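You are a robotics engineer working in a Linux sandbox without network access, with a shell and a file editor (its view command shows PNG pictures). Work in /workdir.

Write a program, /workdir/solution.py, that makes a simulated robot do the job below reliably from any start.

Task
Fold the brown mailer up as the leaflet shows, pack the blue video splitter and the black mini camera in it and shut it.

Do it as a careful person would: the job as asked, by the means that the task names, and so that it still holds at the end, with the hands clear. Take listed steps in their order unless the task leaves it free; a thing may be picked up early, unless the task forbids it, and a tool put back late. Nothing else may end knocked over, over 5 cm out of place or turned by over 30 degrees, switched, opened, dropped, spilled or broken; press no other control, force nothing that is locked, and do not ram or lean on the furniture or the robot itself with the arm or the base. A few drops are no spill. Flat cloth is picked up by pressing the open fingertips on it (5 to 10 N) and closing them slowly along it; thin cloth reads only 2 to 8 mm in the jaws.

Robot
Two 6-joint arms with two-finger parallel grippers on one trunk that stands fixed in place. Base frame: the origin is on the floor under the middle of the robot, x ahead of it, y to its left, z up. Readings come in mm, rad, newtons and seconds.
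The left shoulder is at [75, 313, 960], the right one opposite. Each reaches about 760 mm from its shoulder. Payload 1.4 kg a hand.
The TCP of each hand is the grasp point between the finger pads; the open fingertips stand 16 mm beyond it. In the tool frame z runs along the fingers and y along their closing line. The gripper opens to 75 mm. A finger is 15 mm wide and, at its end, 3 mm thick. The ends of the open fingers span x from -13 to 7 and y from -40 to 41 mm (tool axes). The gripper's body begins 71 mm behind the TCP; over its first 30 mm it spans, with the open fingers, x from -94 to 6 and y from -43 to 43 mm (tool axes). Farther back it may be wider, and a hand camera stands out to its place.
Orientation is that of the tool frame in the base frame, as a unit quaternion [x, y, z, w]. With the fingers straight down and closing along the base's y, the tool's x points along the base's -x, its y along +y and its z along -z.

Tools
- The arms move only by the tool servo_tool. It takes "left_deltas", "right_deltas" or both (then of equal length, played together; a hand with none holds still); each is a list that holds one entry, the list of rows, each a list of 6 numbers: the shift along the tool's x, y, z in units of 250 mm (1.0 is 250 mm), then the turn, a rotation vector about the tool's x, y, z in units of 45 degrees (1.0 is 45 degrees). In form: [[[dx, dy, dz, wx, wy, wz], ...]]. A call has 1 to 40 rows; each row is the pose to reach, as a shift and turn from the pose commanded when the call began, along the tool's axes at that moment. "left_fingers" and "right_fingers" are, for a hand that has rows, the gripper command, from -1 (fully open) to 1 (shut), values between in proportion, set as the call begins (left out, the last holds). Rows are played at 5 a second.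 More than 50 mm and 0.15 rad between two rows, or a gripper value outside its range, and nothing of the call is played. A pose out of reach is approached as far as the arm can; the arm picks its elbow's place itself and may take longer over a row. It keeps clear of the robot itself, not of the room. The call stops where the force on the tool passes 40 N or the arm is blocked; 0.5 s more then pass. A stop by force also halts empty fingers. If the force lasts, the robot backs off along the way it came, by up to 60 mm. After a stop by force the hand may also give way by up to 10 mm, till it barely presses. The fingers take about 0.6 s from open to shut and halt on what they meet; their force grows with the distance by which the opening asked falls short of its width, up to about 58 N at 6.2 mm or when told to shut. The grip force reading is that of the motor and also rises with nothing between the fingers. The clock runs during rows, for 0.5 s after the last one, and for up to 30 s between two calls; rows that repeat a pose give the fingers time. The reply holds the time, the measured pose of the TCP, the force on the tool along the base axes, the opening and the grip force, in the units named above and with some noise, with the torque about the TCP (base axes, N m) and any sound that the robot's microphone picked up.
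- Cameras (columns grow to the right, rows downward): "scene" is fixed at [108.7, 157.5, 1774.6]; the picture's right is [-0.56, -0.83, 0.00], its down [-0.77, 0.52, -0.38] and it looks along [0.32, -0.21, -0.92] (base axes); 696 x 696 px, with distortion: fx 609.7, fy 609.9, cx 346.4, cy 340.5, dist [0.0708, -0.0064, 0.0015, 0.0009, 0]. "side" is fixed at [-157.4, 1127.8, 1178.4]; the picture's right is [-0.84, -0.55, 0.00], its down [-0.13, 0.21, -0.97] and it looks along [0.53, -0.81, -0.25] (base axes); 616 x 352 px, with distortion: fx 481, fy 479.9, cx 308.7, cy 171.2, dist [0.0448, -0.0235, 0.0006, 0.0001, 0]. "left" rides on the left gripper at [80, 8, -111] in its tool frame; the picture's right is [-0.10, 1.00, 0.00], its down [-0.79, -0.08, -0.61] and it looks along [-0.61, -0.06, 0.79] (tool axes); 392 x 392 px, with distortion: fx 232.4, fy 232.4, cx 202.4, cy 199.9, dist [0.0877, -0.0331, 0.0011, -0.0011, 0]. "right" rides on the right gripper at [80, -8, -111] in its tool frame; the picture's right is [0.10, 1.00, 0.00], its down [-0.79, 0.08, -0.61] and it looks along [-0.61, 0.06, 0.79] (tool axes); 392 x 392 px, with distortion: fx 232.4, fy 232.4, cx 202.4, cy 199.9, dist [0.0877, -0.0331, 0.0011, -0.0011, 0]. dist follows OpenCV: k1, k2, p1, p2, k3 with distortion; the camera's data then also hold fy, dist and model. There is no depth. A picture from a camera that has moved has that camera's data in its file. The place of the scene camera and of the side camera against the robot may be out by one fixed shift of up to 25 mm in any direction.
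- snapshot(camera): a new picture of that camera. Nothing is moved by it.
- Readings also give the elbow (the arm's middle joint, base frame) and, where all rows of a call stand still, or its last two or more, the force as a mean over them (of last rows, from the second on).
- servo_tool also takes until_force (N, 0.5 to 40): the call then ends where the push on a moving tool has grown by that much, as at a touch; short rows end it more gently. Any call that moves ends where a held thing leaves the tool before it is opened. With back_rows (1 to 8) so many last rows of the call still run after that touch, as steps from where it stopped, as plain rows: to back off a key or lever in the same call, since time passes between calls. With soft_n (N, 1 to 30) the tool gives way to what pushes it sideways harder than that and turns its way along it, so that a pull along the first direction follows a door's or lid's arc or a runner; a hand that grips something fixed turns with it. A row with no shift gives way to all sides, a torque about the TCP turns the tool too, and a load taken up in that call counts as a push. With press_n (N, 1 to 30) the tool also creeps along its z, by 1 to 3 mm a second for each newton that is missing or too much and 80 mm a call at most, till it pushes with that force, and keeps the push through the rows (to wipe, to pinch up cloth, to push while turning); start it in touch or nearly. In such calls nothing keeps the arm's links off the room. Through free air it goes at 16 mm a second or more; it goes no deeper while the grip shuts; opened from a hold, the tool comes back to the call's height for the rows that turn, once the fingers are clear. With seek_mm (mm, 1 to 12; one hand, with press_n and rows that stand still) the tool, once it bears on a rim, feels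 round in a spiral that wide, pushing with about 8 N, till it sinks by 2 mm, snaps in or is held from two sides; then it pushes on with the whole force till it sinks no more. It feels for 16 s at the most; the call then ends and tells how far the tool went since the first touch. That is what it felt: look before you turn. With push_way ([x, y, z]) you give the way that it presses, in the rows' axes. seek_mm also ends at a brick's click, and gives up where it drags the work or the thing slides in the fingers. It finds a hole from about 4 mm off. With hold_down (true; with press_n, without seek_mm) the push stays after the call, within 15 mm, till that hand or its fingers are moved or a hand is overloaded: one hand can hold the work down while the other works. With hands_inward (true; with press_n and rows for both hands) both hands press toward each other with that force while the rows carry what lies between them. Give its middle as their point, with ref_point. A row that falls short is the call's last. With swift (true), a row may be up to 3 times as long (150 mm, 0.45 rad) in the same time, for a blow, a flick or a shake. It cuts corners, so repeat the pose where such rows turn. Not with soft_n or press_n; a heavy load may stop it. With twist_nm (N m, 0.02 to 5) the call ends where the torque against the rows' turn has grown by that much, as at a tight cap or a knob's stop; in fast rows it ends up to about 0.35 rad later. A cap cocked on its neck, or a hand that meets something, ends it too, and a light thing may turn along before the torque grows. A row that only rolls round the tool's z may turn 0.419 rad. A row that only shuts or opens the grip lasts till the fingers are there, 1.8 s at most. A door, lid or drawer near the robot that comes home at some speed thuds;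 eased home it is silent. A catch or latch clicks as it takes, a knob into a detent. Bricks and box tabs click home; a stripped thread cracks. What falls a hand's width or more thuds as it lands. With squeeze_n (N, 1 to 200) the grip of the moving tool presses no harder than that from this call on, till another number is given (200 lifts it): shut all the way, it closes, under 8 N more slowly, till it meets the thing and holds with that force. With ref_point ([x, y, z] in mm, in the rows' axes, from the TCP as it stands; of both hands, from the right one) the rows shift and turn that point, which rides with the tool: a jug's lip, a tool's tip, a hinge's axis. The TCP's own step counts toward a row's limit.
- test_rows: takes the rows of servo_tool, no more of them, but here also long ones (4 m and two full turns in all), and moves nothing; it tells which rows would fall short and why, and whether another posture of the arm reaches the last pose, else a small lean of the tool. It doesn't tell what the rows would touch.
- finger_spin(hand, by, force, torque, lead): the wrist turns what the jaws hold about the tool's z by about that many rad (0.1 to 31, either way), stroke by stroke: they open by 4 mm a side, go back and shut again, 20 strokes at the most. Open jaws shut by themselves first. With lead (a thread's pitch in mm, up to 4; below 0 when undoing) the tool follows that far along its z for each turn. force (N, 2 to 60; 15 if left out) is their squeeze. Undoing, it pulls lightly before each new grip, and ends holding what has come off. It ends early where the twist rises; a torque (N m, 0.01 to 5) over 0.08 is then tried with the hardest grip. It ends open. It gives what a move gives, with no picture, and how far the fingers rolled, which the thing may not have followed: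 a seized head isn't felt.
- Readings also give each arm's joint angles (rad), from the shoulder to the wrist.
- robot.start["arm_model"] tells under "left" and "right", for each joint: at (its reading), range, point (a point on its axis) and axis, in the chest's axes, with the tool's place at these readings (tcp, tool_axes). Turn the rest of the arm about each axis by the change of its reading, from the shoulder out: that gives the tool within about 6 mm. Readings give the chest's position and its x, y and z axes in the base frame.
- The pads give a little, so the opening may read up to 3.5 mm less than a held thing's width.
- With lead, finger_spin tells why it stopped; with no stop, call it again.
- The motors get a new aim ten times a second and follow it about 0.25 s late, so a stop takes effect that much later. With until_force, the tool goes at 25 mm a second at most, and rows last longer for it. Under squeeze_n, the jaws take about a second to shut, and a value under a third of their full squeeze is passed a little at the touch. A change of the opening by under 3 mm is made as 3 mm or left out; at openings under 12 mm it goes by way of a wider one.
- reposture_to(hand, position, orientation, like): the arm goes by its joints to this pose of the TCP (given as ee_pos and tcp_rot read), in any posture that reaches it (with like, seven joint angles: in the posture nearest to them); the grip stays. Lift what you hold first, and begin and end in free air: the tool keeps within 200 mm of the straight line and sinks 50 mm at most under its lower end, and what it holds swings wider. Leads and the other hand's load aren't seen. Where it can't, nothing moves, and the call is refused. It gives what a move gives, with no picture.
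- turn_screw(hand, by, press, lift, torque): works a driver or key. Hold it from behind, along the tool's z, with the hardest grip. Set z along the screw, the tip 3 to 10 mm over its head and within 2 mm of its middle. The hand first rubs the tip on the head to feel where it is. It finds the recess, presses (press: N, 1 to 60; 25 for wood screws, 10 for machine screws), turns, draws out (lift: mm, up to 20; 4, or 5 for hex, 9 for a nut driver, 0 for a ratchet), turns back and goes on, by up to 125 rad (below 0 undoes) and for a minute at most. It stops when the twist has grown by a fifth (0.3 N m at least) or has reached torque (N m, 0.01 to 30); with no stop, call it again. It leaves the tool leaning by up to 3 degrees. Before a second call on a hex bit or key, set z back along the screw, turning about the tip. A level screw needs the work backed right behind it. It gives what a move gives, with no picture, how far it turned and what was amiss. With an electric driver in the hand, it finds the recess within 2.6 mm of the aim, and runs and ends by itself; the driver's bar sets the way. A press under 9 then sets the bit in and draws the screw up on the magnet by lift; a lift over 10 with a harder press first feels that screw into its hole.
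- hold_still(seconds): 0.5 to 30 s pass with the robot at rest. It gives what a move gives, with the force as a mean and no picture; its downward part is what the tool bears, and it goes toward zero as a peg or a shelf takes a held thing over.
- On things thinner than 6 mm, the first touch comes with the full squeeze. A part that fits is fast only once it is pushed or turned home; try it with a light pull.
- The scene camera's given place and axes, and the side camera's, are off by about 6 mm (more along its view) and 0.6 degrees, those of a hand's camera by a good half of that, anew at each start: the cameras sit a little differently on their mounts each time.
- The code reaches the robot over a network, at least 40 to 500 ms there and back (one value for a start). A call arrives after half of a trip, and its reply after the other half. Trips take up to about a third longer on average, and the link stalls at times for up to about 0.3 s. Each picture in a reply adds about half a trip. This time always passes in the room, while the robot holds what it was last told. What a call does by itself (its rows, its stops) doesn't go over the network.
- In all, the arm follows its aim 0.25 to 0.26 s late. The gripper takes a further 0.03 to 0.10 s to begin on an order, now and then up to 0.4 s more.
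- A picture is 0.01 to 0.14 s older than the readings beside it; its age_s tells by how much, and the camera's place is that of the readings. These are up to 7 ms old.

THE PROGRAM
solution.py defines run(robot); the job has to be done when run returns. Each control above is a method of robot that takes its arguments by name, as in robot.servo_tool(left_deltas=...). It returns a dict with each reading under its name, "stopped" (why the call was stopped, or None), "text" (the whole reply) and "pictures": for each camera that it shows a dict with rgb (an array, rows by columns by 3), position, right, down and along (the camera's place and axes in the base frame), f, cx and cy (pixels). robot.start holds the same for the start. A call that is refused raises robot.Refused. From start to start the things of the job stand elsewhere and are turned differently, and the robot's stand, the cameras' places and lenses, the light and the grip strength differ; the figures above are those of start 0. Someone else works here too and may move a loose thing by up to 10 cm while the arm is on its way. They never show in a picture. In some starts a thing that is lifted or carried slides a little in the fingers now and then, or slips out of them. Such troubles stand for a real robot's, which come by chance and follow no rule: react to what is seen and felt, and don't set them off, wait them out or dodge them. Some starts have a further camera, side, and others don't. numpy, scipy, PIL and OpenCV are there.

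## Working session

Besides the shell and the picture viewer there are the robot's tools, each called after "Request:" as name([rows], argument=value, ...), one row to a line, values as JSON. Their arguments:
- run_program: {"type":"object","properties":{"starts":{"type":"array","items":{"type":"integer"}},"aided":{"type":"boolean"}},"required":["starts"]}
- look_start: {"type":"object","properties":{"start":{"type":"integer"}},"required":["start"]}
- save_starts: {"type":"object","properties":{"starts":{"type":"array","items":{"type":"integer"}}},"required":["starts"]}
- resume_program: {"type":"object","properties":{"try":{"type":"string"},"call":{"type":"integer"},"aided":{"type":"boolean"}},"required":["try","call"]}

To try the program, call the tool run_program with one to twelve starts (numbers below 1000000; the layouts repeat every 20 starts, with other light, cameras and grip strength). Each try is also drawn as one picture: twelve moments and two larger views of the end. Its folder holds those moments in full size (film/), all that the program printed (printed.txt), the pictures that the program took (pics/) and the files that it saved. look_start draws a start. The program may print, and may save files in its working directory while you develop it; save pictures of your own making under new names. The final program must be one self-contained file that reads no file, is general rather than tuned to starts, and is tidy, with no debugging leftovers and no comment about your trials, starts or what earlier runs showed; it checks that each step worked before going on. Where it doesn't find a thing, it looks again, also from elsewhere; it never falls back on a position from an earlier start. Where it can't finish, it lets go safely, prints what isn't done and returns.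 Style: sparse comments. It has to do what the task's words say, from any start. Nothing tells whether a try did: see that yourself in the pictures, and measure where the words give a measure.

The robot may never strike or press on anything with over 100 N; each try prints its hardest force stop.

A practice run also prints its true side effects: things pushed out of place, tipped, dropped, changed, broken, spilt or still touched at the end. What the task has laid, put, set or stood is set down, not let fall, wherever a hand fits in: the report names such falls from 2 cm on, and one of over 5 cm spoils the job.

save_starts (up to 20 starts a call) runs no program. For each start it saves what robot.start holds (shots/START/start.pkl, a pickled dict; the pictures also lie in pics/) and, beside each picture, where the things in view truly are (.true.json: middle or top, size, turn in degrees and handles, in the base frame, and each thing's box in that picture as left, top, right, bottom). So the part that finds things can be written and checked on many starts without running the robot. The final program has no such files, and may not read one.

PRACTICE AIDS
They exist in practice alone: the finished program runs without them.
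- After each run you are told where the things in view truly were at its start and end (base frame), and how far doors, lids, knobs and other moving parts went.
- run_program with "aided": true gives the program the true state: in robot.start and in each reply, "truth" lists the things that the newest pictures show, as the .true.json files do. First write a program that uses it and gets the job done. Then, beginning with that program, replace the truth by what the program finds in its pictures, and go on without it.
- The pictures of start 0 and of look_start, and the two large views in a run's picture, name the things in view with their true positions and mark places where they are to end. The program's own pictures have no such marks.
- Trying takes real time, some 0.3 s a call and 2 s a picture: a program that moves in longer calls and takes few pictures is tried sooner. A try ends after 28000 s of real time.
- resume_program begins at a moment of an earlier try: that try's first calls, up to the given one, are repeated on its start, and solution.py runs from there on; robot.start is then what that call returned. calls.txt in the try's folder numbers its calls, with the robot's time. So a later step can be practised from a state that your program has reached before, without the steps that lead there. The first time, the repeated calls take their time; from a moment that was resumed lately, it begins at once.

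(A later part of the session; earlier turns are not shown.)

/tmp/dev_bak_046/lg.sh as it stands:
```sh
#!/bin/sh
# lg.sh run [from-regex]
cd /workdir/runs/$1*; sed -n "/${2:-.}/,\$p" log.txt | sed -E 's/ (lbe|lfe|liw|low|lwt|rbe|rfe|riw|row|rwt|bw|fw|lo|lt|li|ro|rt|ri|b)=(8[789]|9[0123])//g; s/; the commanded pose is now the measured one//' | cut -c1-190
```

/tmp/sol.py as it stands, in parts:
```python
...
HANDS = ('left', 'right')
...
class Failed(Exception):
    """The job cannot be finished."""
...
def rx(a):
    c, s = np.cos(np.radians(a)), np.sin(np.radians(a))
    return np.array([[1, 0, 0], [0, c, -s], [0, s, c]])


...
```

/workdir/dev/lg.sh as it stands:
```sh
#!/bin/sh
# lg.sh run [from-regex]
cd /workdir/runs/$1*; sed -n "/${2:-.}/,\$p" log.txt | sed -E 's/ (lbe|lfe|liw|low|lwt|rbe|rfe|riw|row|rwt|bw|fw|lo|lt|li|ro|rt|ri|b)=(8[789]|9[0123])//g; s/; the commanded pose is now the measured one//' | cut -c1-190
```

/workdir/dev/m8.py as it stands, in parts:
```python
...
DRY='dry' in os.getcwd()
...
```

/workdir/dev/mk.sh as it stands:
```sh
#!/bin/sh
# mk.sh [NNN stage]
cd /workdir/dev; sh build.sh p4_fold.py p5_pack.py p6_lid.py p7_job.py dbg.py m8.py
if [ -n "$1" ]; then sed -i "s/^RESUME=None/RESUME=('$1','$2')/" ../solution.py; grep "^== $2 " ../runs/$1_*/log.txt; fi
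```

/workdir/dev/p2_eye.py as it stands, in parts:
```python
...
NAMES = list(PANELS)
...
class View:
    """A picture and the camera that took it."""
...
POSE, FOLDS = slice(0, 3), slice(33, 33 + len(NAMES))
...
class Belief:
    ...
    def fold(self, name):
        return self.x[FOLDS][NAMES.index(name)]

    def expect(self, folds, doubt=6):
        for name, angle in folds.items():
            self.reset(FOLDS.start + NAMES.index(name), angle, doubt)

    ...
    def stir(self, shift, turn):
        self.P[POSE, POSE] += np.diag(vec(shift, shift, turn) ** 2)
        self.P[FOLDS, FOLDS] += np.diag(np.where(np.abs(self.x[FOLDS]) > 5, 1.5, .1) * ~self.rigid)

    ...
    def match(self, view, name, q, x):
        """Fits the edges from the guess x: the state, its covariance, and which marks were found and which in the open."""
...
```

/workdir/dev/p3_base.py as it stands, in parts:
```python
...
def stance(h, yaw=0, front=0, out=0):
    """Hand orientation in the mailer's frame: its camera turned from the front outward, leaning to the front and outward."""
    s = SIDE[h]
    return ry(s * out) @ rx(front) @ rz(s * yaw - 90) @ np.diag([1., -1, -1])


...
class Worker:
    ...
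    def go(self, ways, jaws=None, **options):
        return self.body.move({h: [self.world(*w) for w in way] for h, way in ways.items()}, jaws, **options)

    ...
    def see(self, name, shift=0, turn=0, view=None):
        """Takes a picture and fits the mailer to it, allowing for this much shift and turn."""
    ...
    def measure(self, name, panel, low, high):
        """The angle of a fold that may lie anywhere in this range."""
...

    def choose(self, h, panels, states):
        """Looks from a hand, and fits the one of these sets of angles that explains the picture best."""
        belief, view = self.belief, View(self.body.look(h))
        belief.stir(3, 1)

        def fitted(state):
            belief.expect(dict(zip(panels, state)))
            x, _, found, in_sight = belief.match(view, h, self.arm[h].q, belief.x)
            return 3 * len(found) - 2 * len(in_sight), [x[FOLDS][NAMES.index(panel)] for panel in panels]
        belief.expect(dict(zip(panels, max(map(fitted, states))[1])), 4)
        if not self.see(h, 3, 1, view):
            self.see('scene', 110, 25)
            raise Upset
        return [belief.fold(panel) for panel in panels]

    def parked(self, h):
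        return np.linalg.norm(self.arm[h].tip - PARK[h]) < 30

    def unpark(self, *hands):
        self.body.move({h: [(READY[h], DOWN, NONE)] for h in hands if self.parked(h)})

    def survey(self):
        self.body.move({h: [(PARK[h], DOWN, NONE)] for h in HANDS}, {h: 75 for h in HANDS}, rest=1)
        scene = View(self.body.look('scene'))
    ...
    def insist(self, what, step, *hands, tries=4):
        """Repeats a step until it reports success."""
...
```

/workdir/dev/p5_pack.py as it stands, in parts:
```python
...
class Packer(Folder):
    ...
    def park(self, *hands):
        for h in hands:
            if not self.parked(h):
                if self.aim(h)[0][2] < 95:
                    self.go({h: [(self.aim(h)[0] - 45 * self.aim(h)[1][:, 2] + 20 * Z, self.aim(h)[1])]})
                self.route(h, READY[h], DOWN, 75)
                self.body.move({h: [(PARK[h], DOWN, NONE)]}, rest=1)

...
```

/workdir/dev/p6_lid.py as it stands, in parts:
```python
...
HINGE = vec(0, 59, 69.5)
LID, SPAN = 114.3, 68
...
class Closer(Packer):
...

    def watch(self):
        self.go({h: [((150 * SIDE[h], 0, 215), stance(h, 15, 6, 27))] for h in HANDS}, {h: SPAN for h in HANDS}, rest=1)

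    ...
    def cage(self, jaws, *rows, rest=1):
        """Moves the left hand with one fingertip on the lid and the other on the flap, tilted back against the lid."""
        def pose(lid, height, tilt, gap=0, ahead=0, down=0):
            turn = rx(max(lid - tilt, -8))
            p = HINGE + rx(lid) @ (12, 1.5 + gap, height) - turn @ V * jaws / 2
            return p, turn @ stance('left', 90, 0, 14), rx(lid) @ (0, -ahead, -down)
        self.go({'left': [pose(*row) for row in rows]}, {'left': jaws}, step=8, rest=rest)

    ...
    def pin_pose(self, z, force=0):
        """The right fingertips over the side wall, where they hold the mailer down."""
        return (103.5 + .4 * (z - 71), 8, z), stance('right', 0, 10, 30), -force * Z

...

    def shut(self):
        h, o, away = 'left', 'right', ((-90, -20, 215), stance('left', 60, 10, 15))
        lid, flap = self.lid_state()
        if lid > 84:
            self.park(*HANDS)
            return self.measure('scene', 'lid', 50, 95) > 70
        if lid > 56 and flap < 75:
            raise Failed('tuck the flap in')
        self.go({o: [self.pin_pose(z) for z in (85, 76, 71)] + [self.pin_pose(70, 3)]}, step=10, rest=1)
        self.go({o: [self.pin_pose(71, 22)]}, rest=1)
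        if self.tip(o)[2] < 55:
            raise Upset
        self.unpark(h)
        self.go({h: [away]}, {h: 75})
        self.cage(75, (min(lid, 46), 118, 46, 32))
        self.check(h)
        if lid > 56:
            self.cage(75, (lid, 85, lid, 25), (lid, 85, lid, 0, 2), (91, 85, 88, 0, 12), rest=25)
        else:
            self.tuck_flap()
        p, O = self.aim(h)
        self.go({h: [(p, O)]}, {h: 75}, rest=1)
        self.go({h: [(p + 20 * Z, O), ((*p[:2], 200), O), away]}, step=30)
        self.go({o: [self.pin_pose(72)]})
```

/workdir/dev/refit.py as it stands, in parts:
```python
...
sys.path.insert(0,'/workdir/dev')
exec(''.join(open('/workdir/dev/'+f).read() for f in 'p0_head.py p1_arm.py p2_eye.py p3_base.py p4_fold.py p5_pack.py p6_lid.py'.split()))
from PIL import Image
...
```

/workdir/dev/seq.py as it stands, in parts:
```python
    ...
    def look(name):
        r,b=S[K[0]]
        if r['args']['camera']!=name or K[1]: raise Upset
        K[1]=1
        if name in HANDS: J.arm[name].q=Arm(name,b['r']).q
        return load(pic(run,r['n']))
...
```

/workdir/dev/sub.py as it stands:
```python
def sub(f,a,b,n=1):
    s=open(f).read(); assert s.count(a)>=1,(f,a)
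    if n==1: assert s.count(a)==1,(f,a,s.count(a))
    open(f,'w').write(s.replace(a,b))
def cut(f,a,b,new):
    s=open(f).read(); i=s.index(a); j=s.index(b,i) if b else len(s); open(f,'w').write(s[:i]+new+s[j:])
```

```bash
cd /workdir/dev; cat p5_pack.py dbg.py m8.py
```

```text
# ---------------------------------------------------------------- packing

Thing = namedtuple('Thing', 'name hand size berth pitch spots')
SPLITTER = Thing('the video splitter', 'right', (83, 44, 20), 26, 35, ((228, 170), (245, 180), (260, 195), (250, 220)))
CAMERA = Thing('the mini camera', 'left', (40, 40, 16), -61, 20, ((-222, 125), (-228, 150), (-245, 130), (-245, 175)))
CUBE = np.array(np.meshgrid(*[(-.5, .5)] * 3)).reshape(3, -1).T


def blobs(view, seeds):
    """Each seed grown to where its colour is halfway to that of its surroundings: hull, colour and theirs."""
    square = lambda n: np.ones((n, n), np.uint8)
    seeds = cv2.morphologyEx(cv2.morphologyEx(seeds.astype(np.uint8), cv2.MORPH_CLOSE, square(3)), cv2.MORPH_OPEN, square(3))
    count, label, stats, _ = cv2.connectedComponentsWithStats(seeds)
    for k in range(1, count):
        if 60 < stats[k, 4] < 20000:
            seed = (label == k).astype(np.uint8)
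            near = cv2.dilate(seed, square(9))
            colour, around = np.median(view.rgb[seed > 0], 0), np.median(view.rgb[cv2.dilate(near, square(7)) > near], 0)
            share = (view.rgb - around) @ (colour - around) / (np.sum((colour - around) ** 2) + 1)
            shadow = view.warm > max(warmth(colour), warmth(around)) + .12
            grown = cv2.morphologyEx(((share > .5) & ~shadow).astype(np.uint8) * near, cv2.MORPH_OPEN, square(3)) | seed
            contour = max(cv2.findContours(grown, cv2.RETR_EXTERNAL, cv2.CHAIN_APPROX_NONE)[0], key=cv2.contourArea)
            hull = cv2.convexHull(contour).astype(np.float32)
            if cv2.contourArea(contour) > .6 * cv2.contourArea(hull):
                yield hull + .6 * np.sign(hull - hull.mean(0)), colour, around


def coloured_like(thing, colour, around, boxed):
    """The splitter is blue; the mini camera is dark and, unlike a shadow, greyer than the card round it."""
    blue = colour[2] > 1.3 * colour[0] + 4
    if blue or thing is SPLITTER:
        return blue and thing is SPLITTER
    darker, greyer = (1.3, .15) if boxed else (1.6, -.04)
    return around.mean() > darker * (colour.mean() + 1) and warmth(around) - warmth(colour) > greyer


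def find(view, eye, axes, thing, boxed):
    """Fit, place and turn of each blob that could be the thing."""
    size, z = np.array(thing.size), TABLE + CARD * boxed + thing.size[2] / 2
    top = view.rgb.max(2)
    if thing is SPLITTER:
        seeds = [view.warm < level for level in (-.55, -.3, -.05)]
    else:
        seeds = [(top < level * np.percentile(top, 85)) & (view.warm < .5) for level in (.25, .29, .34, .4, .48, .56)]
    outline = lambda x: cv2.convexHull(view.project(CUBE * size @ rz(x[2]).T + (x[0], x[1], z), eye, axes).astype(np.float32))
    for hull, colour, around in (blob for seed in seeds for blob in blobs(view, seed)):
        area, moments = cv2.contourArea(hull), cv2.moments(hull)
        x, y, _ = view.ground(vec(moments['m10'], moments['m01']) / moments['m00'], z, eye, axes)
        if not (265 < x < 780 and abs(y) < 520 and .45 < area / cv2.contourArea(outline((x, y, 0))) < 1.7):
            continue
        if not coloured_like(thing, colour, around, boxed):
            continue

        def misfit(pose):
            shape = outline(pose)
            both = min(cv2.intersectConvexConvex(shape, hull)[0], area, cv2.contourArea(shape))
            return 1 - both / (area + cv2.contourArea(shape) - both)
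        guess = min((vec(x, y, a) for a in range(0, 180, 10)), key=misfit)
        fit = minimize(misfit, guess, method='Nelder-Mead',
                       options={'initial_simplex': guess + np.eye(4, 3) * 4, 'xatol': .2, 'fatol': .002})
        yield 1 - fit.fun, fit.x


def grasp(azimuth, pitch=0, roll=0):
    """Hand orientation with its camera toward this azimuth, leaning that way by pitch and sideways by roll."""
    return rz(azimuth + 180) @ rx(roll) @ ry(-pitch) @ DOWN


HAND = vec(*((x, y * s, z, r) for s in (-1, 1) for x, y, z, r in (
    (7, 40, -25, 3), (-42, 44, -45, 3), (0, 42, -60, 3), (-65, 44, -70, 3), (0, 44, -95, 8), (-44, 44, -95, 8), (-88, 44, -95, 8),
    (-40, 14, -135, 18), (0, 8, -130, 14), (25, 8, -135, 12))), (0, 0, -95, 8), (50, 0, -135, 12), (72, 0, -135, 16), (97, 0, -135, 22))
OPEN_BOX = vec(((-110, -61, 0), (110, 61, 72)), ((-158, 52, 70), (158, 68, 185)), ((-95, 52, 185), (95, 68, 247)))


def distance(points, boxes):
    return np.linalg.norm(np.maximum(0, np.maximum(boxes[:, :1] - points, points - boxes[:, 1:])), axis=2).min(0)


class Packer(Folder):
    folded, stowed = False, None

    def room(self, h, tip, R):
        """Least distance of the arm from the furniture and the mailer, or its shortfall in reach, in mm."""
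        (_, _, elbow, knuckle, wrist, _), axes = fk(h, ik(h, tip, R)[0])[2:]
        points = np.r_[tip + HAND[:, :3] @ R.T, [wrist, wrist + 62 * SIGN[h] * axes[4]], np.linspace(knuckle, elbow, 6)]
        solid = vec(((-300, -900, 0), (163, 900, 855)), ((325, -2000, 0), (900, self.edge - 12, 962)), ((0, -900, 0), (900, 900, 725)))
        gap = distance(points, solid)
        if self.folded:
            gap = np.minimum(gap, distance(self.local(points), OPEN_BOX))
        return min((gap - np.r_[HAND[:, 3], 35, 38, [42] * 6]).min(), self.arm[h].spare(tip, R))

    def route(self, h, tip, R, jaws=None):
        """Takes a hand to this pose, straight or by way of points beside the mailer."""
        self.unpark(h)
        s, ends = SIDE[h], [self.arm[h].aim[:2], (tip, R)]
        steps = vec((70, 0, 0), (125, 0, 0), (45, -10, 90), (65, -65, 130)) * (s, 1, 1) @ self.belief.frame()[1].T
        stops = ends + [(p + step, O) for p, O in ends for step in steps]
        stops += [self.world((u * s, v, z), stance(h, yaw, 10))[:2]
                  for z in (125, 270) for u, v in ((235, -10), (245, 60), (200, -30)) for yaw in (40, 0, 80)]
        turnings = product((None, 2, 3, 4, 5), (None, 6, 7, 8, 9), (None, *range(10, len(stops))))
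        ways = [[k for k in (0, leave, via, enter, 1) if k is not None] for leave, enter, via in turnings]
        leg = lru_cache(None)(lambda a, b: min(self.room(h, *between(stops[a], stops[b], k)) for k in np.linspace(.08, 1, 12)))
        least = lambda way: min(map(leg, way, way[1:]))
        enough = min(self.room(h, tip, R) - 3, 12)
        way = next((way for way in ways if least(way) > enough), None) or max(ways, key=lambda way: least(way) - 2 * len(way))
        self.body.move({h: [(*stops[k], NONE) for k in way[1:]]}, None if jaws is None else {h: jaws}, rest=1)
        self.arm[h].anchor()

    def park(self, *hands):
        for h in hands:
            if not self.parked(h):
                if self.aim(h)[0][2] < 95:
                    self.go({h: [(self.aim(h)[0] - 45 * self.aim(h)[1][:, 2] + 20 * Z, self.aim(h)[1])]})
                self.route(h, READY[h], DOWN, 75)
                self.body.move({h: [(PARK[h], DOWN, NONE)]}, rest=1)

    def take_wall(self, h):
        self.route(h, *self.world(*self.side_pose(h, 55))[:2], 45)
        self.check(h)
        self.go({h: [self.side_pose(h, 35), self.side_pose(h)]}, step=20)
        self.pinch(h, 5)

    def slide(self, h, off, askew=False):
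        """Draws the folded mailer by a side wall to this far beside its station; False if it is there already."""
        goal = self.station() + (5, off * SIGN[h], .055 * self.station()[1])
        if not self.folded or abs(self.belief.x[1] - goal[1]) < 55 and not askew:
            return False
        self.park(OTHER[h])
        self.take_wall(h)
        self.belief.x[POSE] = goal
        self.go({h: [self.side_pose(h)]}, step=20, rest=2)
        self.go({}, {h: 35}, rest=1)
        self.go({h: [self.side_pose(h, 55)]})
        self.park(h)
        self.see('scene', 110, 25)
        return True

    def spot(self, name, thing, boxed=False):
        """Where a new picture shows the thing, on the table or in the mailer; None if it does not."""
        view = View(self.body.look(name))
        q = self.arm[name].q if name in HANDS else None
        found = find(view, *self.belief.camera(view, name, q, self.belief.x), thing, boxed)
        packed = lambda place: self.folded and (np.abs(self.local(vec(*place[:2], TABLE))[:2]) < (95, 55)).all()
        found = [(fit, place) for fit, place in found
                 if fit > (.6 if boxed else .78) and packed(place) == boxed and place[1] > self.edge - 15]
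        return max(found, key=lambda f: f[0])[1] if found else None

    def locate(self, thing):
        h = thing.hand
        self.park(*HANDS)
        place = self.spot('scene', thing)
        if place is None and self.slide(OTHER[h], 110):
            place = self.spot('scene', thing)
        for u, v, z, front in ((220, 60, 270, 20), (215, -50, 220, 5), (230, -130, 200, 0), (120, -60, 270, 10)):
            if place is None:
                self.route(h, *self.world((u * SIDE[h], v, z), stance(h, 0, front))[:2], 75)
                place = self.spot(h, thing)
        if place is None:
            raise Failed('find ' + thing.name)
        return place

    def grip_pose(self, place, R, jaws):
        z = 1.5 + jaws / 2 * abs(R[2, 1]) + 7 * abs(R[2, 0])
        return vec(place[0], place[1], TABLE + z) + (7 * R[:, 2] + 3 * R[:, 0]) * (1, 1, 0)

    def choose_grip(self, thing, place, least=5):
        """The squarest, most upright grasp that has room: its cost, azimuth, pitch, roll and jaw width."""
        h, best = thing.hand, (np.inf,)
        for skew, pitch, roll in product((0, 14, -14, 28, -28), range(least, 46, 5), (0, 6, -6, 12, -12)):
            cost, jaws = pitch + 2.5 * abs(roll) + 1.5 * abs(skew), 64 if roll and abs(skew) < 20 else 75
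            if cost < best[0] and (thing is SPLITTER or not roll):
                for azimuth in place[2] + skew + np.arange(0, 360, 180 if thing is SPLITTER else 90):
                    R = grasp(azimuth, pitch, roll)
                    room = min(self.room(h, self.grip_pose(place, R, jaws) - back * R[:, 2], R) for back in (0, 65))
                    best = min(best, (cost + 4 * max(16 - room, 0) + 10 * max(8 - room, 0), azimuth, pitch, roll, jaws))
        return best

    def drag(self, thing, place, haven):
        """Draws a thing that no grasp has room for toward a better place, with the fingertips on its top."""
        h, top = thing.hand, vec(place[0], place[1], TABLE + thing.size[2] + 2)
        far = np.linalg.norm((haven - top)[:2])
        way = (haven - top) * (1, 1, 0) / (far + .1)
        end = top + way * min(far, 100)
        room = lambda R: min(16, *(self.room(h, p, R) for p in (top + 45 * Z, top, end)))
        R = max((grasp(azimuth, pitch) for pitch in range(10, 46, 5) for azimuth in range(0, 360, 20)), key=room)
        if room(R) < -5:
            raise Failed('reach ' + thing.name)
        self.route(h, top + 45 * Z, R, 0)
        self.body.move({h: [(top + 8 * Z, R, NONE, 15), (top, R, -3 * Z, 4), (end, R, way - 3 * Z, 8)]}, rest=1)
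        self.body.move({h: [(end + 4 * Z, R, NONE), (end + 45 * Z, R, NONE, 15)]})

    def pick(self, thing, place, haven, least=5):
        """Takes the thing from the table, and notes where it sits in the hand."""
        h, period = thing.hand, 180 if thing is SPLITTER else 90
        for _ in range(4):
            cost, azimuth, pitch, roll, jaws = self.choose_grip(thing, place, least)
            if cost > 90:
                if abs(self.local(vec(*place[:2], TABLE))[0]) > 175 or not self.slide(OTHER[h], 110):
                    self.drag(thing, place, haven)
                return False
            R = grasp(azimuth, pitch, roll)
            self.route(h, self.grip_pose(place, R, jaws) - 65 * R[:, 2], R, jaws)
            seen = self.spot(h, thing)
            if seen is None:
                return False
            turn, place, off = (seen[2] - place[2] + period / 2) % period - period / 2, seen, np.linalg.norm((seen - place)[:2])
            R = grasp(azimuth + turn, pitch, roll)
            tip = self.grip_pose(place, R, jaws)
            if off < 25 and abs(turn) < 12 and self.room(h, tip, R) > 0:
                break
        else:
            return False
        self.body.move({h: [(tip - 35 * R[:, 2], R, NONE, 15), (tip - 6 * R[:, 2], R, NONE, 10), (tip, R, -Z, 4)]}, rest=2)
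        self.body.move({h: [(self.grip_pose(place, R, thing.size[1]), R, -Z)]}, {h: 0}, rest=3)
        self.pitch, self.held = pitch, self.arm[h].R.T @ (vec(place[0], place[1], TABLE) - self.arm[h].tip) * (1, 0, 1)
        gripped = self.holds(h) and abs(self.arm[h].width - thing.size[1]) < 7
        if not gripped:
            self.go({}, {h: 75}, rest=2)
        self.body.move({h: [(tip + 8 * Z - 12 * R[:, 2], R, NONE, 10), (tip - 65 * R[:, 2], R, NONE)]}, step=25)
        return self.holds(h)

    def put(self, h, foot, O, clear):
        """Sets the held thing down with its foot at this place of the mailer's frame; False if it was lost on the way."""
        tip = foot - O @ self.held + 22 * abs(O[2, 1]) * Z
        above = lambda z: (tip + z * (Z - 1.3 * abs(O[2, 1]) * V), O)
        self.route(h, *self.world(*above(clear))[:2])
        if self.holds(h) and foot[2]:
            self.check(h)
            self.go({h: [above(clear - 8)]})
        if self.holds(h):
            self.go({h: [above(16), (*above(2), NONE, 6), (tip, O, -3 * Z)]}, step=16, rest=2)
        placed = self.holds(h)
        if placed:
            self.go({h: [above(3)]}, {h: self.arm[h].width + 11}, rest=3)
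        self.go({h: [(*above(max(30, self.aim(h)[0][2] - tip[2])), NONE, 12), above(clear + 11)]}, step=25, rest=1)
        return placed

    def set_aside(self, h, spot, turn):
        turn = self.belief.frame()[1].T @ rz(turn)
        return self.put(h, self.local(vec(*spot[:2], TABLE)), turn @ stance(h, 25) @ ry(-self.pitch), 45)

    def clear_way(self, thing):
        """Moves a thing to where the blank neither sweeps over it nor, once folded, hides it."""
        h, goal, long = thing.hand, self.station(), thing is SPLITTER
        low = np.abs(PLACE[:, 1]) < 128
        swept = np.concatenate([PLACE[low | (k == 0), :2] @ rz(a)[:2, :2].T + (x, y)
                                for k, (x, y, a) in enumerate(np.linspace(self.belief.x[POSE], goal + (10, 0, 0), 6))])
        free = lambda p: min(np.linalg.norm(swept - (p + rz(p[2]) @ (d * long, 0, 0))[:2], axis=1).min() for d in (-36, 0, 36))
        spots = [vec(goal[0] + v, goal[1] - u, 25 * SIDE[h]) for u, v in thing.spots]
        spot = next((p for p in spots if free(p) > 48), max(spots, key=free))
        if not self.holds(h):
            place = self.locate(thing)
            if free(spot) < 32 or free(place) > min(36, free(spot) - 10) and (long or np.linalg.norm((place - spot)[:2]) < 70):
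                return True
            _, _, pitch, roll, _ = self.choose_grip(thing, spot)
            if not self.pick(thing, place, spot, min(pitch + abs(roll), 40)):
                return False
        self.set_aside(h, spot, goal[2])
        return False

    def pack(self, thing):
        h = thing.hand
        if not self.holds(h):
            self.park(*HANDS)
            if self.stowed == thing.name and self.spot('scene', thing, True) is not None:
                return True
            if not self.pick(thing, self.locate(thing), self.world((225 * SIDE[h], 130, 0), DOWN)[0]):
                return False
        if self.pitch > thing.pitch:
            self.set_aside(h, self.world((215 * SIDE[h], 0, 0), DOWN)[0], self.belief.x[2])
            return False
        self.stowed = thing.name
        self.put(h, vec(thing.berth, 18, CARD), rx(22) @ stance(h, 90, 0, self.pitch), 104)
        done = self.spot(h, thing, True) is not None
        self.park(h)
        return done
import os,time,pickle,sys
np.set_printoptions(precision=0, suppress=True, linewidth=200)
def log(*a):
    with open('log.txt','a') as f: print(*a,file=f)
def startno():
    import re
    return int(re.search(r'start(\d+)',os.getcwd()).group(1))
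def variant(): return startno()//20
REC=[]; T0=time.time(); JOB=[]; CALLS=[0]
def things(r):
    t=r.get('truth',[]); return t['things'] if isinstance(t,dict) else t
def angles(r):
    return ' '.join(sorted(f"{''.join(w[0] for w in t['name'].split()[2:])}={t['now']:.0f}" for t in things(r) if 'mailer' in t['name'] and 'now' in t and (abs(t['now'])>2.5 or t['name'].endswith(' lid'))))+' '+' '.join(f"@{t['centre'][0]:.0f},{t['centre'][1]:.0f},{t['yaw']:.0f}"+(f" tilt {t['tilt']}" if t.get('tilt') else '') for t in things(r) if t['name']=='brown mailer')
def v3(a): return ','.join('%.0f'%x for x in a)
class Spy:
    def __init__(s,r): s.r=r; s.start=r.start; s.Refused=r.Refused
    def __getattr__(s,n):
        f=getattr(s.r,n)
        def g(**k):
            r=f(**k); CALLS[0]+=1
            REC.append(dict(n=CALLS[0],call=n,args={a:b for a,b in k.items() if 'deltas' not in a},r={a:b for a,b in r.items() if a!='pictures'},wall=time.time()-T0,
                 frame=JOB[0].belief.frame() if JOB else None,belief=(JOB[0].belief.x.copy(),JOB[0].belief.P.copy(),dict(JOB[0].belief.mount)) if JOB and n=='snapshot' else None))
            if r.get('text'):
                extra=[l for l in r['text'].split('\n') if l and not l.startswith(('left_','right_','chest','time_s','left joints','right joints','stops so far','picture'))]
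                if extra and n!='snapshot': log('   TEXT',[e[:150] for e in extra])
            return r
        return g
def where():
    f=sys._getframe(2)
    while f.f_code.co_name in('go','move','_m2','_m','wait','_w','<lambda>','<dictcomp>','pinch'): f=f.f_back
    return f.f_code.co_name[:10]+':'+str(f.f_lineno-f.f_code.co_firstlineno)
def line(b,hands):
    J=JOB[0]; o=[]
    for h in hands:
        A=b.arm[h]; T=J.belief.frame()[1]; o.append(f"{h[0].upper()} {v3(J.tip(h))} e{v3(T.T@(A.tip-A.aim[0]))} F{v3(T.T@A.force)} w{A.width:.0f}/{b.reply[h+'_grasp_force']:.0f}")
    return f"#{CALLS[0]} {b.reply['time_s']:.0f}s "+' | '.join(o)+' '+angles(b.reply)
_move=Body.move
def _m(self,ways,jaws=None,*a,**k):
    try: _move(self,ways,jaws,*a,**k)
    finally:
        if ways or jaws: log(where(),line(self,[h for h in HANDS if h in ways or h in (jaws or {})]))
Body.move=_m
def _w(self,s):
    self.take(self.robot.hold_still(seconds=s)); log('wait',line(self,[]))
Body.wait=_w
def mark(job,name):
    st=dict(calls=CALLS[0],job={k:v for k,v in job.__dict__.items() if k not in('body','arm','last','belief','staged','work')},belief=dict(job.belief.__dict__),arms={h:dict(a.__dict__) for h,a in job.arm.items()})
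    pickle.dump(st,open(f'state_{name}.pkl','wb')); pickle.dump(REC,open('log.pkl','wb'))
    log('==',name,'call',CALLS[0],'wall %.0f'%(time.time()-T0))
def restore(job,path):
    st=pickle.load(open(path,'rb')); CALLS[0]=st['calls']; job.__dict__.update(st['job']); job.belief.__dict__.update(st['belief'])
    for h,a in st['arms'].items(): job.arm[h].__dict__.update(a)
def short(n): return ''.join(w[0] for w in n.split())
TRUE={'front wall':'front','back wall':'back','tuck flap':'flap','lid':'lid'}
for _h in HANDS: TRUE.update({_h+' front ear':_h+' front ear',_h+' back ear':_h+' back ear',_h+' lid wing':_h+' wing',_h+' outer wall':_h+' outer',_h+' wall top':_h+' top',_h+' inner wall':_h+' inner'})
def true_folds(r): return {TRUE[t['name'][13:]]:t['now'] for t in things(r) if t['name'][13:] in TRUE and 'mailer' in t['name'] and 'now' in t}
KNOWN={}
def ang(j,key): return true_folds(j.body.reply).get(key,float('nan'))
CHEAT=[False]
_see=Worker.see
FITS=[]; _match=Belief.match
def _mt(self,view,name,q,x):
    f=_match(self,view,name,q,x); FITS.append((view,name,q,f)); return f
Belief.match=_mt
def _s(self,name,*a,**k):
    if 'dry' in os.getcwd(): return True
    if CHEAT[0]: self.belief.expect(true_folds(self.body.reply),1.5)
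    x0=self.belief.x.copy(); FITS.clear(); ok=_see(self,name,*a,**k); x=self.belief.x; view,name,q,fit=next((f for f in FITS if f[3][0] is x and ok),None) or max(FITS,key=lambda f:len(f[3][2]))
    log('  see',name,'OK' if ok else 'BAD',len(fit[2]),len(fit[3]),'pose %.1f,%.1f,%.1f'%tuple(x[:3]),'moved %.1f,%.1f,%.1f'%tuple((x-x0)[:3]),' '.join('%s=%.0f'%(short(n),f) for n,f in zip(NAMES,x[FOLDS]) if abs(f)>2.5))
    im=np.clip(view.rgb,0,255).astype(np.uint8); e=view.edges(fit[0][FOLDS],*self.belief.relative(view,name,q,fit[0])); F=set(fit[2]); O=set(fit[3])
    for i,p in zip(e.number,e.pixels): cv2.circle(im,tuple(np.round(p).astype(int)),1,(0,255,0) if i in F else (255,0,0) if i in O else (0,0,255),-1)
    cv2.imwrite(f'fit{CALLS[0]:03d}_{name}.png',im[...,::-1])
    return ok
Worker.see=_s
_meas=Worker.measure
def _me(self,name,panel,*a):
    if 'dry' in os.getcwd(): return self.belief.fold(panel)
    c=CHEAT[0]; CHEAT[0]=False; r=_meas(self,name,panel,*a); CHEAT[0]=c; t=ang(self,panel)
    log('  MEASURE',name,panel,'%.0f true %.0f'%(r,t))
    if c and t==t: self.belief.expect({panel:t},1.5); return t
    return r
Worker.measure=_me
_bo=Worker.back_off
def _b(self,*h): log('  UPSET',h); _bo(self,*h)
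Worker.back_off=_b
CHEAT[0]=False
SHY={0:578,1:478,2:578,3:528,4:528,5:528,6:478,7:528,8:528,9:428,10:578,11:428,12:578,13:428,14:578,15:528,16:528,17:528,18:478,19:528}
DRY='dry' in os.getcwd()
_spot=Packer.spot; _find=find; SC=[]
def find(*a):
    SC[:]=list(_find(*a)); return list(SC)
def _sp(self,name,thing,boxed=False):
    x=None if DRY else _spot(self,name,thing,boxed)
    t=[t for t in things(self.body.robot.start if DRY else REC[-1]['r']) if t['name'].endswith(thing.name[4:])]
    if DRY:
        x=self.__dict__.setdefault('staged',{}).setdefault(thing.name,vec(*t[0]['centre'][:2],t[0]['yaw']))
        return None if boxed and abs(self.local(np.r_[x[:2],740])[0])>95 else x
    log('  SPOT',name,thing.name,'boxed'*boxed,None if x is None else v3(x),' '.join('%.2f'%s for s in sorted((c[0] for c in SC),reverse=True)[:4]),'true',[(v3(t['centre']),t['yaw'],t['tilt']) for t in t],'local',None if x is None else v3(self.local(np.r_[x[:2],740])))
    return x
Packer.spot=_sp
_cg=Packer.choose_grip
def _c(self,thing,place,*a):
    g=_cg(self,thing,place,*a); log('  GRIP cost,az,pitch,roll,jaws',v3(g))
    if DRY: print('   grip',thing.name,v3(place),'->',v3(g))
    return g
Packer.choose_grip=_c
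if DRY:
    Worker.holds=lambda s,h:s.__dict__.get('has')==h
    _pk=Packer.pick
    def _p(s,thing,*a):
        s.has=thing.hand; s.thing=thing.name; return _pk(s,thing,*a)
    Packer.pick=_p
    _put=Packer.put
    def _pt(s,h,foot,O,c):
        R=s.belief.frame()[1]@O; s.staged[s.thing]=np.r_[s.world(foot,DOWN)[0][:2],np.degrees(np.arctan2(R[1,1],R[0,1]))+90]; r=_put(s,h,foot,O,c); s.has=None; return r
    Packer.put=_pt
    Worker.pinch=lambda s,h,least=1:s.go({},{h:0},rest=3)
    View.table_end=lambda *a:SHY[startno()%20]-800
    _mv=Body.move
    def _mm(s,w,j=None,**k):
        _mv(s,w,j,**k); s.clicks+=any(-26.5<a.aim[2][2]<-25.5 for a in s.arm.values())*2
        for h,a in s.arm.items():
            if JOB[0].__dict__.get('has')==h: a.width=42
    Body.move=_mm
STAGES='survey clearC clearS earR earL square front fears hold sides splitter backS camera wings flap tuckw shut'.split()
_steps=Job.steps
def _st(job):
    def wrap(name,f):
        def g():
            if name not in job.marked: job.marked.append(name); mark(job,name)
            else: log('  AGAIN',name)
            r=f()
            if name=='survey': log('  EDGE',job.edge,SHY[startno()%20]-786)
            return r
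        return g
    job.marked=[]; out=[(w,wrap(n,f),*r) for n,(w,f,*r) in zip(STAGES,_steps(job))]
    return out[STAGES.index(RESUME[1]) if RESUME and not DRY else 0:STAGES.index(UNTIL)+1]
Job.steps=_st
_lg=Job.let_go
def _l(job): log('FAILED'); mark(job,'fail'); _lg(job)
Job.let_go=_l
RESUME=None
UNTIL='shut'
_ff=Closer.felt_flap
def _f(s):
    r=118 if DRY else _ff(s); log('  felt %.0f'%r); return r
Closer.felt_flap=_f
if DRY:
    _tf=Closer.tuck_flap
    def _t(s): _tf(s); s.dry_lid=89
    Closer.tuck_flap=_t
    def _l2(s,h,p,st):
        if p[1]=='flap': s.belief.expect({'lid':getattr(s,'dry_lid',40)})
        return [s.belief.fold(k) for k in p]
    Worker.choose=_l2
_ch=Worker.choose
def _c2(s,h,p,st):
    r=_ch(s,h,p,st); log('  CHOSE',h,p,v3(r),'true',v3([ang(s,k) for k in p])); return r
Worker.choose=_c2
def run(robot):
    global RESUME
    job=Job(Spy(robot)); JOB.append(job)
    RESUME=eval(open('/workdir/dev/resume.txt').read())[startno()] if robot.start['time_s']>1 else None
    if RESUME and not DRY: restore(job,f'/workdir/runs/{RESUME[0]}_start{startno()}/state_{RESUME[1]}.pkl')
    with suppress(OSError): exec(open("/workdir/dev/tweak.py").read(),{**globals(),"job":job} if "job.work" in open("/workdir/dev/tweak.py").read() else globals())
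    try: job.work()
    finally: mark(job,'end')
_lru=lru_cache; LEGS=[None]
def lru_cache(n):
    def d(f): LEGS[0]=_lru(n)(f); return LEGS[0]
    return d
_mv2=Body.move
def _m2(s,w,j=None,*a,**k):
    f=sys._getframe(1)
    if f.f_code.co_name=='route':
        L=f.f_locals; r=[L['leg'](a,b) for a,b in zip(L['way'],L['way'][1:])]
        if min(r)<=L['enough'] or set(L['way'])&set(range(2,10)):
            t=('  ROUTE',f.f_back.f_code.co_name,L['h'],L['way'],v3(r),'enough %.0f'%L['enough'],'old %.0f'%max(map(L['least'],L['ways'][:19])),v3(JOB[0].local(L['ends'][0][0])),'->',v3(JOB[0].local(L['tip'])))
            (print if DRY else log)(*t)
    return _mv2(s,w,j,*a,**k)
Body.move=_m2
```

```bash
cd /workdir/dev; cat sub.py dry.py | head -90; grep "^==" ../runs/059_start20{29,33,53}/log.txt | grep -E "shut|tuckw"; sh lg.sh 059_start2029 '== tuckw' | cut -c1-190 | head -70
```

```text
def sub(f,a,b,n=1):
    s=open(f).read(); assert s.count(a)>=1,(f,a)
    if n==1: assert s.count(a)==1,(f,a,s.count(a))
    open(f,'w').write(s.replace(a,b))
def cut(f,a,b,new):
    s=open(f).read(); i=s.index(a); j=s.index(b,i) if b else len(s); open(f,'w').write(s[:i]+new+s[j:])
import sys,os,pickle,numpy as np,json,copy
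sys.path.insert(0,'/workdir/dev')
from lib import load,truth
src=open('/workdir/solution.py').read(); G={}
os.makedirs('/tmp/dry_start0',exist_ok=True); os.chdir('/tmp/dry_start0')
exec(src,G); Rot=G['Rot']; ik=G['ik']; fk=G['fk']
PART=['fing','body','cam','wrist','fore','rail']; RAD=np.array([12,45,28,66,45,22.]); SS=np.linspace(0,1,9)[:,None]
def segs(h,p,R):
    pts=fk(h,ik(h,p+R[:,2]*16,R)[0])[2]; T=lambda *a:p+R@np.array(a,float)
    return np.array([a+(b-a)*SS for a,b in[(T(0,0,8),T(-35,0,-70)),(T(-44,0,-110),T(-44,0,-166)),(T(85,0,-111),T(30,0,-115)),(pts[4],pts[3]),(pts[3],pts[2]),(T(-30,50,-88),T(-30,-50,-88))]])
def gap(l,r):
    d=np.linalg.norm(segs('left',*l)[:,:,None,None]-segs('right',*r)[None,None],axis=-1).min((1,3))-RAD[:,None]-RAD
    i,j=np.unravel_index(d.argmin(),d.shape); return d.min(),PART[i],PART[j]
def _see(self,name,*a,**k):
    if name=='scene' and not hasattr(self,'seen'):
        m=[t for t in self.body.robot.start['truth'] if t['name']=='brown mailer'][0]; self.belief.x[:3]=(*m['centre'][:2],m['yaw']); self.seen=1
    return True
G['Worker'].see=_see; G['Belief'].gauge=lambda *a:True
class Fake:
    Refused=ZeroDivisionError
    def __init__(s,i):
        s.start=load(i%20); s.tr=list(truth(i%20).values()); s.start['truth']=s.tr; s.n=0; s.t=0
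        s.P={h:(np.array(s.start[h+'_ee_pos']),Rot.from_quat(s.start[h+'_tcp_rot']).as_matrix()) for h in('left','right')}
    def rep(s):
        r=dict(s.start); r["text"]=""; r["stopped"]=None; r['time_s']=round(s.t,1)
        J=G['JOB'][0]
        for h,a in J.arm.items(): p,R=fk(h,a.q_aim)[:2]; r[h+'_ee_pos']=list(p-R[:,2]*16); r[h+'_tcp_rot']=list(Rot.from_matrix(R).as_quat())
        return r
    def servo_tool(s,**k):
        s.n+=1; f=sys._getframe(1)
        while f.f_code.co_name in('g','move','_m2','_m','_mm','go','<lambda>'): f=f.f_back
        tag=f.f_code.co_name+':'+str(f.f_lineno-f.f_code.co_firstlineno)
        seq={h:[s.P[h]] for h in s.P}
        for h in('left','right'):
            if h+'_deltas' in k:
                p0,R0=s.P[h]; worst=(9,None); plat=999
                for i,row in enumerate(k[h+'_deltas'][0]):
                    p=p0+R0@np.array(row[:3])*250; R=R0@Rot.from_rotvec(np.array(row[3:])*np.pi/4).as_matrix()
                    q,m=ik(h,p+R[:,2]*16,R)
                    if m<worst[0]: worst=(m,i,np.round(q,2),np.round(p))
                    s.P[h]=(p,R); seq[h].append((p,R))
                    c=p+R@(92,0,-120)
                    if 760<c[2]<880: plat=min(plat,c[0]-170)
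                if worst[0]<.03: print('  ',tag,h,'margin %.2f'%worst[0],'row',*map(lambda a:np.round(a,2).tolist(),worst[1:]))
                if plat<18: print('  ',tag,h,'platform %.0f'%plat)
                n=len(k[h+'_deltas'][0])
        g=min((gap(seq['left'][min(i,len(seq['left'])-1)],seq['right'][min(i,len(seq['right'])-1)])+(i,) for i in range(1,n+1)))
        if g[0]<8: print('  ',tag,'arms %.0f'%g[0],*g[1:],'of',n)
        s.t+=n*.2+.8
        return s.rep()
    def snapshot(s,camera): return s.rep()|{'pictures':{camera:s.start['pictures'][camera]}}
    def hold_still(s,seconds): s.t+=seconds; return s.rep()
for i in map(int,sys.argv[1:]):
    d=f'/tmp/dry_start{i}'; os.makedirs(d,exist_ok=True); os.chdir(d); open('log.txt','w'); G['JOB'].clear()
    f=Fake(i); G['run'](f); print('start',i,'time',round(f.t),'calls',f.n)
../runs/059_start2029/log.txt:== tuckw call 298 wall 1063
../runs/059_start2029/log.txt:== shut call 319 wall 1126
../runs/059_start2033/log.txt:== tuckw call 319 wall 1070
../runs/059_start2033/log.txt:== shut call 340 wall 1132
../runs/059_start2053/log.txt:== tuckw call 302 wall 930
../runs/059_start2053/log.txt:== shut call 323 wall 987
== tuckw call 298 wall 1063
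watch:1 #299 604s L -150,2,214 e-0,2,-1 F0,-2,-0 w68/0 | R 151,-1,214 e1,-1,-1 F0,-3,-1 w68/0 l=-1 llw=52 rlw=53 tf=48 @401,-18,-91
  see left OK 385 444 pose 406.9,-19.2,-90.5 moved 0.2,-1.1,-0.7 f=92 f=51 lw=41 lt=85 rfe=94 rw=55
  CHOSE left ('lid', 'left wing') -0,41 true -1,52
  see right OK 332 365 pose 406.9,-16.5,-90.4 moved -0.0,2.7,0.0 f=92 f=51 lw=44 lt=86 rfe=94 rw=50
  CHOSE right ('lid', 'right wing') -0,50 true -1,53
tuck_wings:9 #304 614s L -122,56,215 e-1,-1,-1 F-1,-4,-2 w68/0 l=-1 llw=52 rlw=53 tf=48 @401,-18,-91
tuck_wings:9 #305 617s R 122,57,215 e1,-0,-1 F2,-6,-3 w68/0 l=-1 llw=52 rlw=53 tf=48 @401,-18,-91
tuck_wings:10 #306 619s L -121,58,166 e0,1,0 F1,3,1 w68/0 | R 123,57,165 e2,0,-1 F0,-0,2 w68/0 l=-1 llw=52 rlw=53 tf=48 @401,-18,-91
squeeze_wi:1 #307 621s L -89,58,164 e2,2,0 F-2,-3,-0 w68/0 | R 89,57,163 e-2,0,0 F2,-3,-0 w68/0 l=-1 llw=69 rlw=70 tf=48 @401,-18,-91
squeeze_wi:1 #308 623s L -69,54,158 e6,-1,1 F-4,-4,1 w68/0 | R 70,53,156 e-5,-2,-1 F2,1,3 w68/0 l=1 llw=104 rlw=104 tf=48 @401,-18,-91
squeeze_wi:1 #309 625s L -67,22,140 e5,-5,-2 F0,4,-0 w68/1 | R 68,21,138 e-5,-6,-4 F1,4,2 w68/0 l=15 llw=103 rlw=102 tf=48 @400,-17,-91
squeeze_wi:1 #310 627s L -67,3,130 e5,-4,1 F0,3,-0 w68/1 | R 68,3,128 e-4,-4,-1 F1,5,-0 w68/0 l=27 llw=103 rlw=104 tf=48 @394,-18,-91
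squeeze_wi:1 #311 629s L -67,-13,114 e5,1,3 F-1,1,2 w68/1 | R 68,-13,112 e-4,1,1 F-0,1,2 w68/0 l=43 llw=103 rlw=103 tf=48 @394,-18,-91 tilt 2
tuck_wings:19 #312 633s L -98,-29,84 e-1,1,0 F-0,1,3 w68/1 | R 98,-30,82 e1,1,-2 F0,-0,4 w68/1 llw=89 rlw=89 @383,-17,-91
tuck_wings:20 #313 636s L -130,-15,197 e1,-1,1 F-1,-2,-2 w68/0 | R 131,-16,197 e-0,-2,1 F0,0,-1 w68/0 l=41 llw=88 rlw=88 tf=48 @382,-17,-91
  see scene OK 306 309 pose 389.1,-16.9,-90.6 moved -17.8,-0.4,-0.1 f=92 l=40 f=50 lw=87 lt=86 rfe=94 rw=87
  AGAIN tuckw
watch:1 #315 639s L -150,-0,213 e-0,-0,-2 F-0,-3,-1 w68/0 | R 152,-1,213 e2,-1,-2 F-0,-3,-2 w68/0 l=41 llw=88 rlw=88 tf=48 @382,-17,-91
  see left OK 327 375 pose 389.6,-17.6,-90.6 moved 0.5,-0.7,-0.0 f=91 l=40 f=49 lfe=84 lw=86 lo=95 lt=85 li=94 rfe=94 rw=87
  CHOSE left ('lid', 'left wing') 40,86 true 41,88
  see right OK 222 239 pose 388.4,-15.7,-90.6 moved -1.2,1.9,-0.0 f=90 l=41 f=48 lfe=84 lw=86 lo=95 lt=85 li=94 rfe=94 rw=86
  CHOSE right ('lid', 'right wing') 41,86 true 41,88
== shut call 319 wall 1126
lid_state:4 #320 647s R 124,7,123 e-1,-1,-2 F0,-1,0 w0/36 l=41 llw=88 rlw=88 tf=48 @382,-17,-91
  see right OK 102 129 pose 386.3,-13.8,-90.7 moved -2.0,1.9,-0.1 f=91 l=41 f=50 lfe=84 lw=88 lo=95 lt=85 li=94 rfe=94 rw=88
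  CHOSE right ('lid', 'flap') 41,50 true 41,48
shut:8 #323 652s R 105,7,71 e2,-1,1 F2,-2,6 w0/36 l=41 llw=88 rlw=88 tf=48 @382,-17,-91
shut:9 #324 654s R 107,7,68 e3,-1,-3 F1,-0,21 w0/36 l=40 llw=88 rlw=89 tf=48 @382,-17,-91
shut:13 #325 657s L -90,-19,216 e0,1,1 F2,3,1 w75/0 l=40 llw=88 rlw=89 tf=48 @382,-17,-91
cage:6 #326 661s L 11,-31,183 e-1,-0,-0 F-3,-3,-1 w75/0 l=40 llw=88 rlw=89 tf=48 @382,-17,-91
  see left OK 130 137 pose 387.2,-15.1,-90.7 moved 0.9,-1.3,0.0 f=91 l=41 f=50 lfe=84 lw=88 lo=95 lt=85 li=94 rfe=94 rw=88
cage:6 #329 666s L 11,-13,120 e-1,6,-6 F1,-2,2 w75/0 l=42 llw=88 rlw=89 tf=89 @382,-17,-91
cage:6 #330 667s L 11,-7,108 e-1,11,-11 F4,2,2 w75/0 l=47 llw=88 rlw=89 tf=103 @382,-17,-91
tuck_flap:5 #331 669s L 11,-3,108 e-1,15,-11 F3,2,2 w65/1 l=46 llw=88 rlw=89 tf=114 @382,-17,-91
cage:6 #332 670s L 11,-6,103 e-1,3,-7 F3,2,2 w65/2 l=50 llw=88 rlw=89 tf=113 @382,-17,-91
tuck_flap:8 #333 672s L 12,-2,104 e-0,7,-6 F2,2,2 w56/3 l=48 llw=88 rlw=89 tf=126 @382,-17,-91
  felt 127
cage:6 #334 674s L 13,-13,78 e1,3,-6 F4,4,4 w56/4 l=68 llw=89 rlw=89 tf=125 @382,-17,-91
cage:6 #335 676s L 11,-13,82 e-1,10,-0 F0,-1,7 w56/5 l=68 llw=89 rlw=89 tf=124 @382,-17,-91
cage:6 #336 677s L 11,-23,77 e-1,12,-2 F-1,-1,5 w75/0 l=76 llw=89 rlw=88 tf=101 @382,-17,-91
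cage:6 #337 681s L 12,-26,65 e-0,13,-3 F1,0,12 w75/0 l=91 llw=89 rlw=88 tf=88 @382,-17,-91
shut:21 #338 682s L 13,-26,67 e1,12,-1 F1,2,1 w75/0 l=91 llw=89 rlw=88 tf=88 @382,-17,-91
shut:22 #339 685s L -90,-20,215 e-0,-0,-0 F3,2,1 w75/0 l=91 llw=89 rlw=88 tf=88 @382,-17,-91
shut:23 #340 687s R 104,8,73 e0,-0,1 F0,-1,-1 w0/36 l=91 llw=89 rlw=88 tf=88 @382,-17,-91
  AGAIN shut
lid_state:4 #341 689s R 127,9,124 e2,1,-1 F0,0,1 w0/35 l=91 llw=89 rlw=88 tf=88 @382,-17,-91
  see right OK 334 337 pose 386.0,-14.3,-90.6 moved -1.2,0.8,0.1 f=93 l=94 f=90 lfe=84 lw=88 lo=95 lt=85 li=94 rfe=94 rw=88 rt=86
  CHOSE right ('lid', 'flap') 94,90 true 91,88
route:14 #344 695s L -213,-139,246 e0,-1,1 F0,2,1 w75/0 l=91 llw=89 rlw=88 tf=88 @382,-17,-91
park:6 #345 697s L -486,-191,245 e-3,-0,-0 F2,-2,-1 w75/0 l=91 llw=89 rlw=88 tf=88 @382,-17,-91
route:14 #346 700s R 187,-136,246 e-0,-2,1 F0,1,-2 w75/0 l=91 rlw=88 tf=88 @382,-17,-91
park:6 #347 702s R 460,-181,245 e3,0,-0 F-3,-1,-2 w75/0 @382,-17,-91
  see scene OK 361 366 pose 389.2,-16.9,-90.3 moved 3.2,-2.5,0.2 f=92 l=93 f=90 lfe=84 lw=88 lo=94 lt=86 li=94 rfe=94 rw=88 rt=86
  see scene OK 436 449 pose 389.5,-17.2,-90.4 moved 0.3,-0.3,-0.0 f=91 l=88 f=89 lfe=83 lw=88 lo=95 lt=85 li=94 rfe=94 rw=88 rt=86
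  MEASURE scene lid 88 true nan
== end call 348 wall 1220
```

```bash
cd /workdir/dev; cp -r . /tmp/dev_backup_1800 2>/dev/null; python3 - <<'E'
from sub import *
cut('p3_base.py','    def choose(self, h, panels, states):','    def parked(self, h):','')
sub('p6_lid.py','''    def watch(self):
''','''    def choose(self, h, panels, states):
        """Looks from a hand, and fits the one of these sets of angles that explains the picture best."""
        belief, view = self.belief, View(self.body.look(h))
        belief.stir(3, 1)

        def fitted(state):
            belief.expect(dict(zip(panels, state)))
            x, _, found, in_sight = belief.match(view, h, self.arm[h].q, belief.x)
            return 3 * len(found) - 2 * len(in_sight), [x[FOLDS][NAMES.index(panel)] for panel in panels]
        belief.expect(dict(zip(panels, max(map(fitted, states))[1])), 4)
        if self.see(h, 3, 1, view):
            return [belief.fold(panel) for panel in panels]
        self.park(*HANDS)
        view = View(self.body.look('scene'))
        for state in states:
            belief.expect(dict(zip(panels, state)))
            if self.see('scene', 110, 25, view):
                break
        raise Upset

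    def watch(self):
        self.unpark(*HANDS)
''')
sub('p6_lid.py','''        if lid > 56 and flap < 75:
            raise Failed('tuck the flap in')
''','')
sub('p6_lid.py','''        self.go({h: [away]}, {h: 75})
''','''        self.go({h: [away]}, {h: 75})
        if lid > 56 and flap < 75:
            return self.reopen(lid, flap)
''')
sub('p6_lid.py','''    def shut(self):
''','''    def reopen(self, lid, flap):
        """Lifts the lid from under a flap that has stayed outside, and makes it ready to shut once more."""
        h, O = 'left', stance('left', 90, 48, 25)
        under = lambda a, along, gap: (HINGE + rx(a) @ (LID * Z + rx(flap) @ (-40, -gap, along)), O)
        self.go({h: [((-60, -125, 175), O), under(lid, 88, 0), under(lid, 80, 22)]}, {h: 0}, step=25)
        self.go({h: [under(lid, 50, 20)] + [under(a, 32, 6) for a in np.linspace(lid - 8, -32, 8)]}, step=14, rest=8)
        self.go({'right': [self.pin_pose(72), ((150, -25, 125), self.pin_pose(72)[1])]})
        self.go({h: [under(-15, 32, 6), under(5, 32, 15), under(10, 60, 50)]}, step=20)
        self.belief.expect({'lid': 0, 'flap': flap, 'left wing': 52, 'right wing': 52})
        self.watch()
        self.measure(h, 'flap', 0, 66)
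        self.insist('fold the flap', self.crease_flap, *HANDS)
        self.insist('tuck the wings in', self.tuck_wings, *HANDS)

    def shut(self):
''')
sub('m8.py','    Worker.choose=_l2','    Closer.choose=_l2')
sub('m8.py','_ch=Worker.choose','_ch=Closer.choose')
sub('m8.py','\nWorker.choose=_c2','\nCloser.choose=_c2')
E
cat > tweak.py <<'E'
_tf0=Closer.tuck_flap
def _bad(s):
    if getattr(s,'spoilt',0): return _tf0(s)
    s.spoilt=1; lid=s.belief.fold('lid')
    s.cage(75,(lid,118,lid,32),(lid,95,lid,25),(lid,85,lid,25)) if 0 else None
    O=stance('left',90,0,14)
    at=lambda a,g,f=0:(HINGE+rx(a)@(0,1.5+g,90),O,rx(a)@(0,-f,0))
    s.go({'left':[((0,30,215),O)]},{'left':0})
    s.go({'left':[at(lid,20),at(lid,0,1),at(60,0,3),at(75,0,5),at(88,0,9)]},step=8,rest=25)
    s.go({'left':[at(70,5),at(55,10),at(50,30)]},step=10)
    if DRY: s.dry_lid=62
Closer.tuck_flap=_bad
if DRY:
    _ro=Closer.reopen
    def _r(s,*a): s.dry_lid=40; _ro(s,62,45)
    Closer.reopen=_r
    def _l3(s,h,p,st):
        if p[1]=='flap': s.belief.expect({'lid':getattr(s,'dry_lid',40),'flap':48})
        return [s.belief.fold(k) for k in p]
    Closer.choose=_l3
E
sh mk.sh; timeout 500 python3 dry.py 9 13 2>&1 | grep -v grip | tail -40
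```

```text
   _bad:6 left margin 0.00 row 3 [0.69, 1.07, 0.25, 1.46, 1.39, -0.87] [476.0, -36.0, 969.0]
   _bad:7 left margin 0.00 row 0 [0.69, 1.08, 0.25, 1.46, 1.39, -0.87] [474.0, -38.0, 963.0]
   reopen:4 left platform 11
The mailer is packed and shut.
start 9 time 672 calls 302
  ROUTE pick right [0, 8, 1] 20,17 enough 12 old -4 185,-160,245 -> 258,213,69
  ROUTE put right [0, 4, 10, 1] 17,21,21 enough 12 old -3 258,213,69 -> 26,-36,123
   _bad:6 left margin 0.00 row 3 [0.69, 1.07, 0.25, 1.46, 1.39, -0.87] [476.0, -36.0, 969.0]
   _bad:7 left margin 0.00 row 0 [0.69, 1.08, 0.25, 1.46, 1.39, -0.87] [474.0, -38.0, 963.0]
Traceback (most recent call last):
  File "/workdir/dev/dry.py", line 55, in <module>
    f=Fake(i); G['run'](f); print('start',i,'time',round(f.t),'calls',f.n)
               ~~~~~~~~^^^
  File "<string>", line 1718, in run
  File "<string>", line 1542, in work
  File "<string>", line 714, in insist
  File "<string>", line 1684, in g
  File "<string>", line 1496, in shut
  File "<string>", line 15, in _r
  File "<string>", line 15, in _r
  File "<string>", line 15, in _r
  [Previous line repeated 991 more times]
RecursionError: maximum recursion depth exceeded
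```

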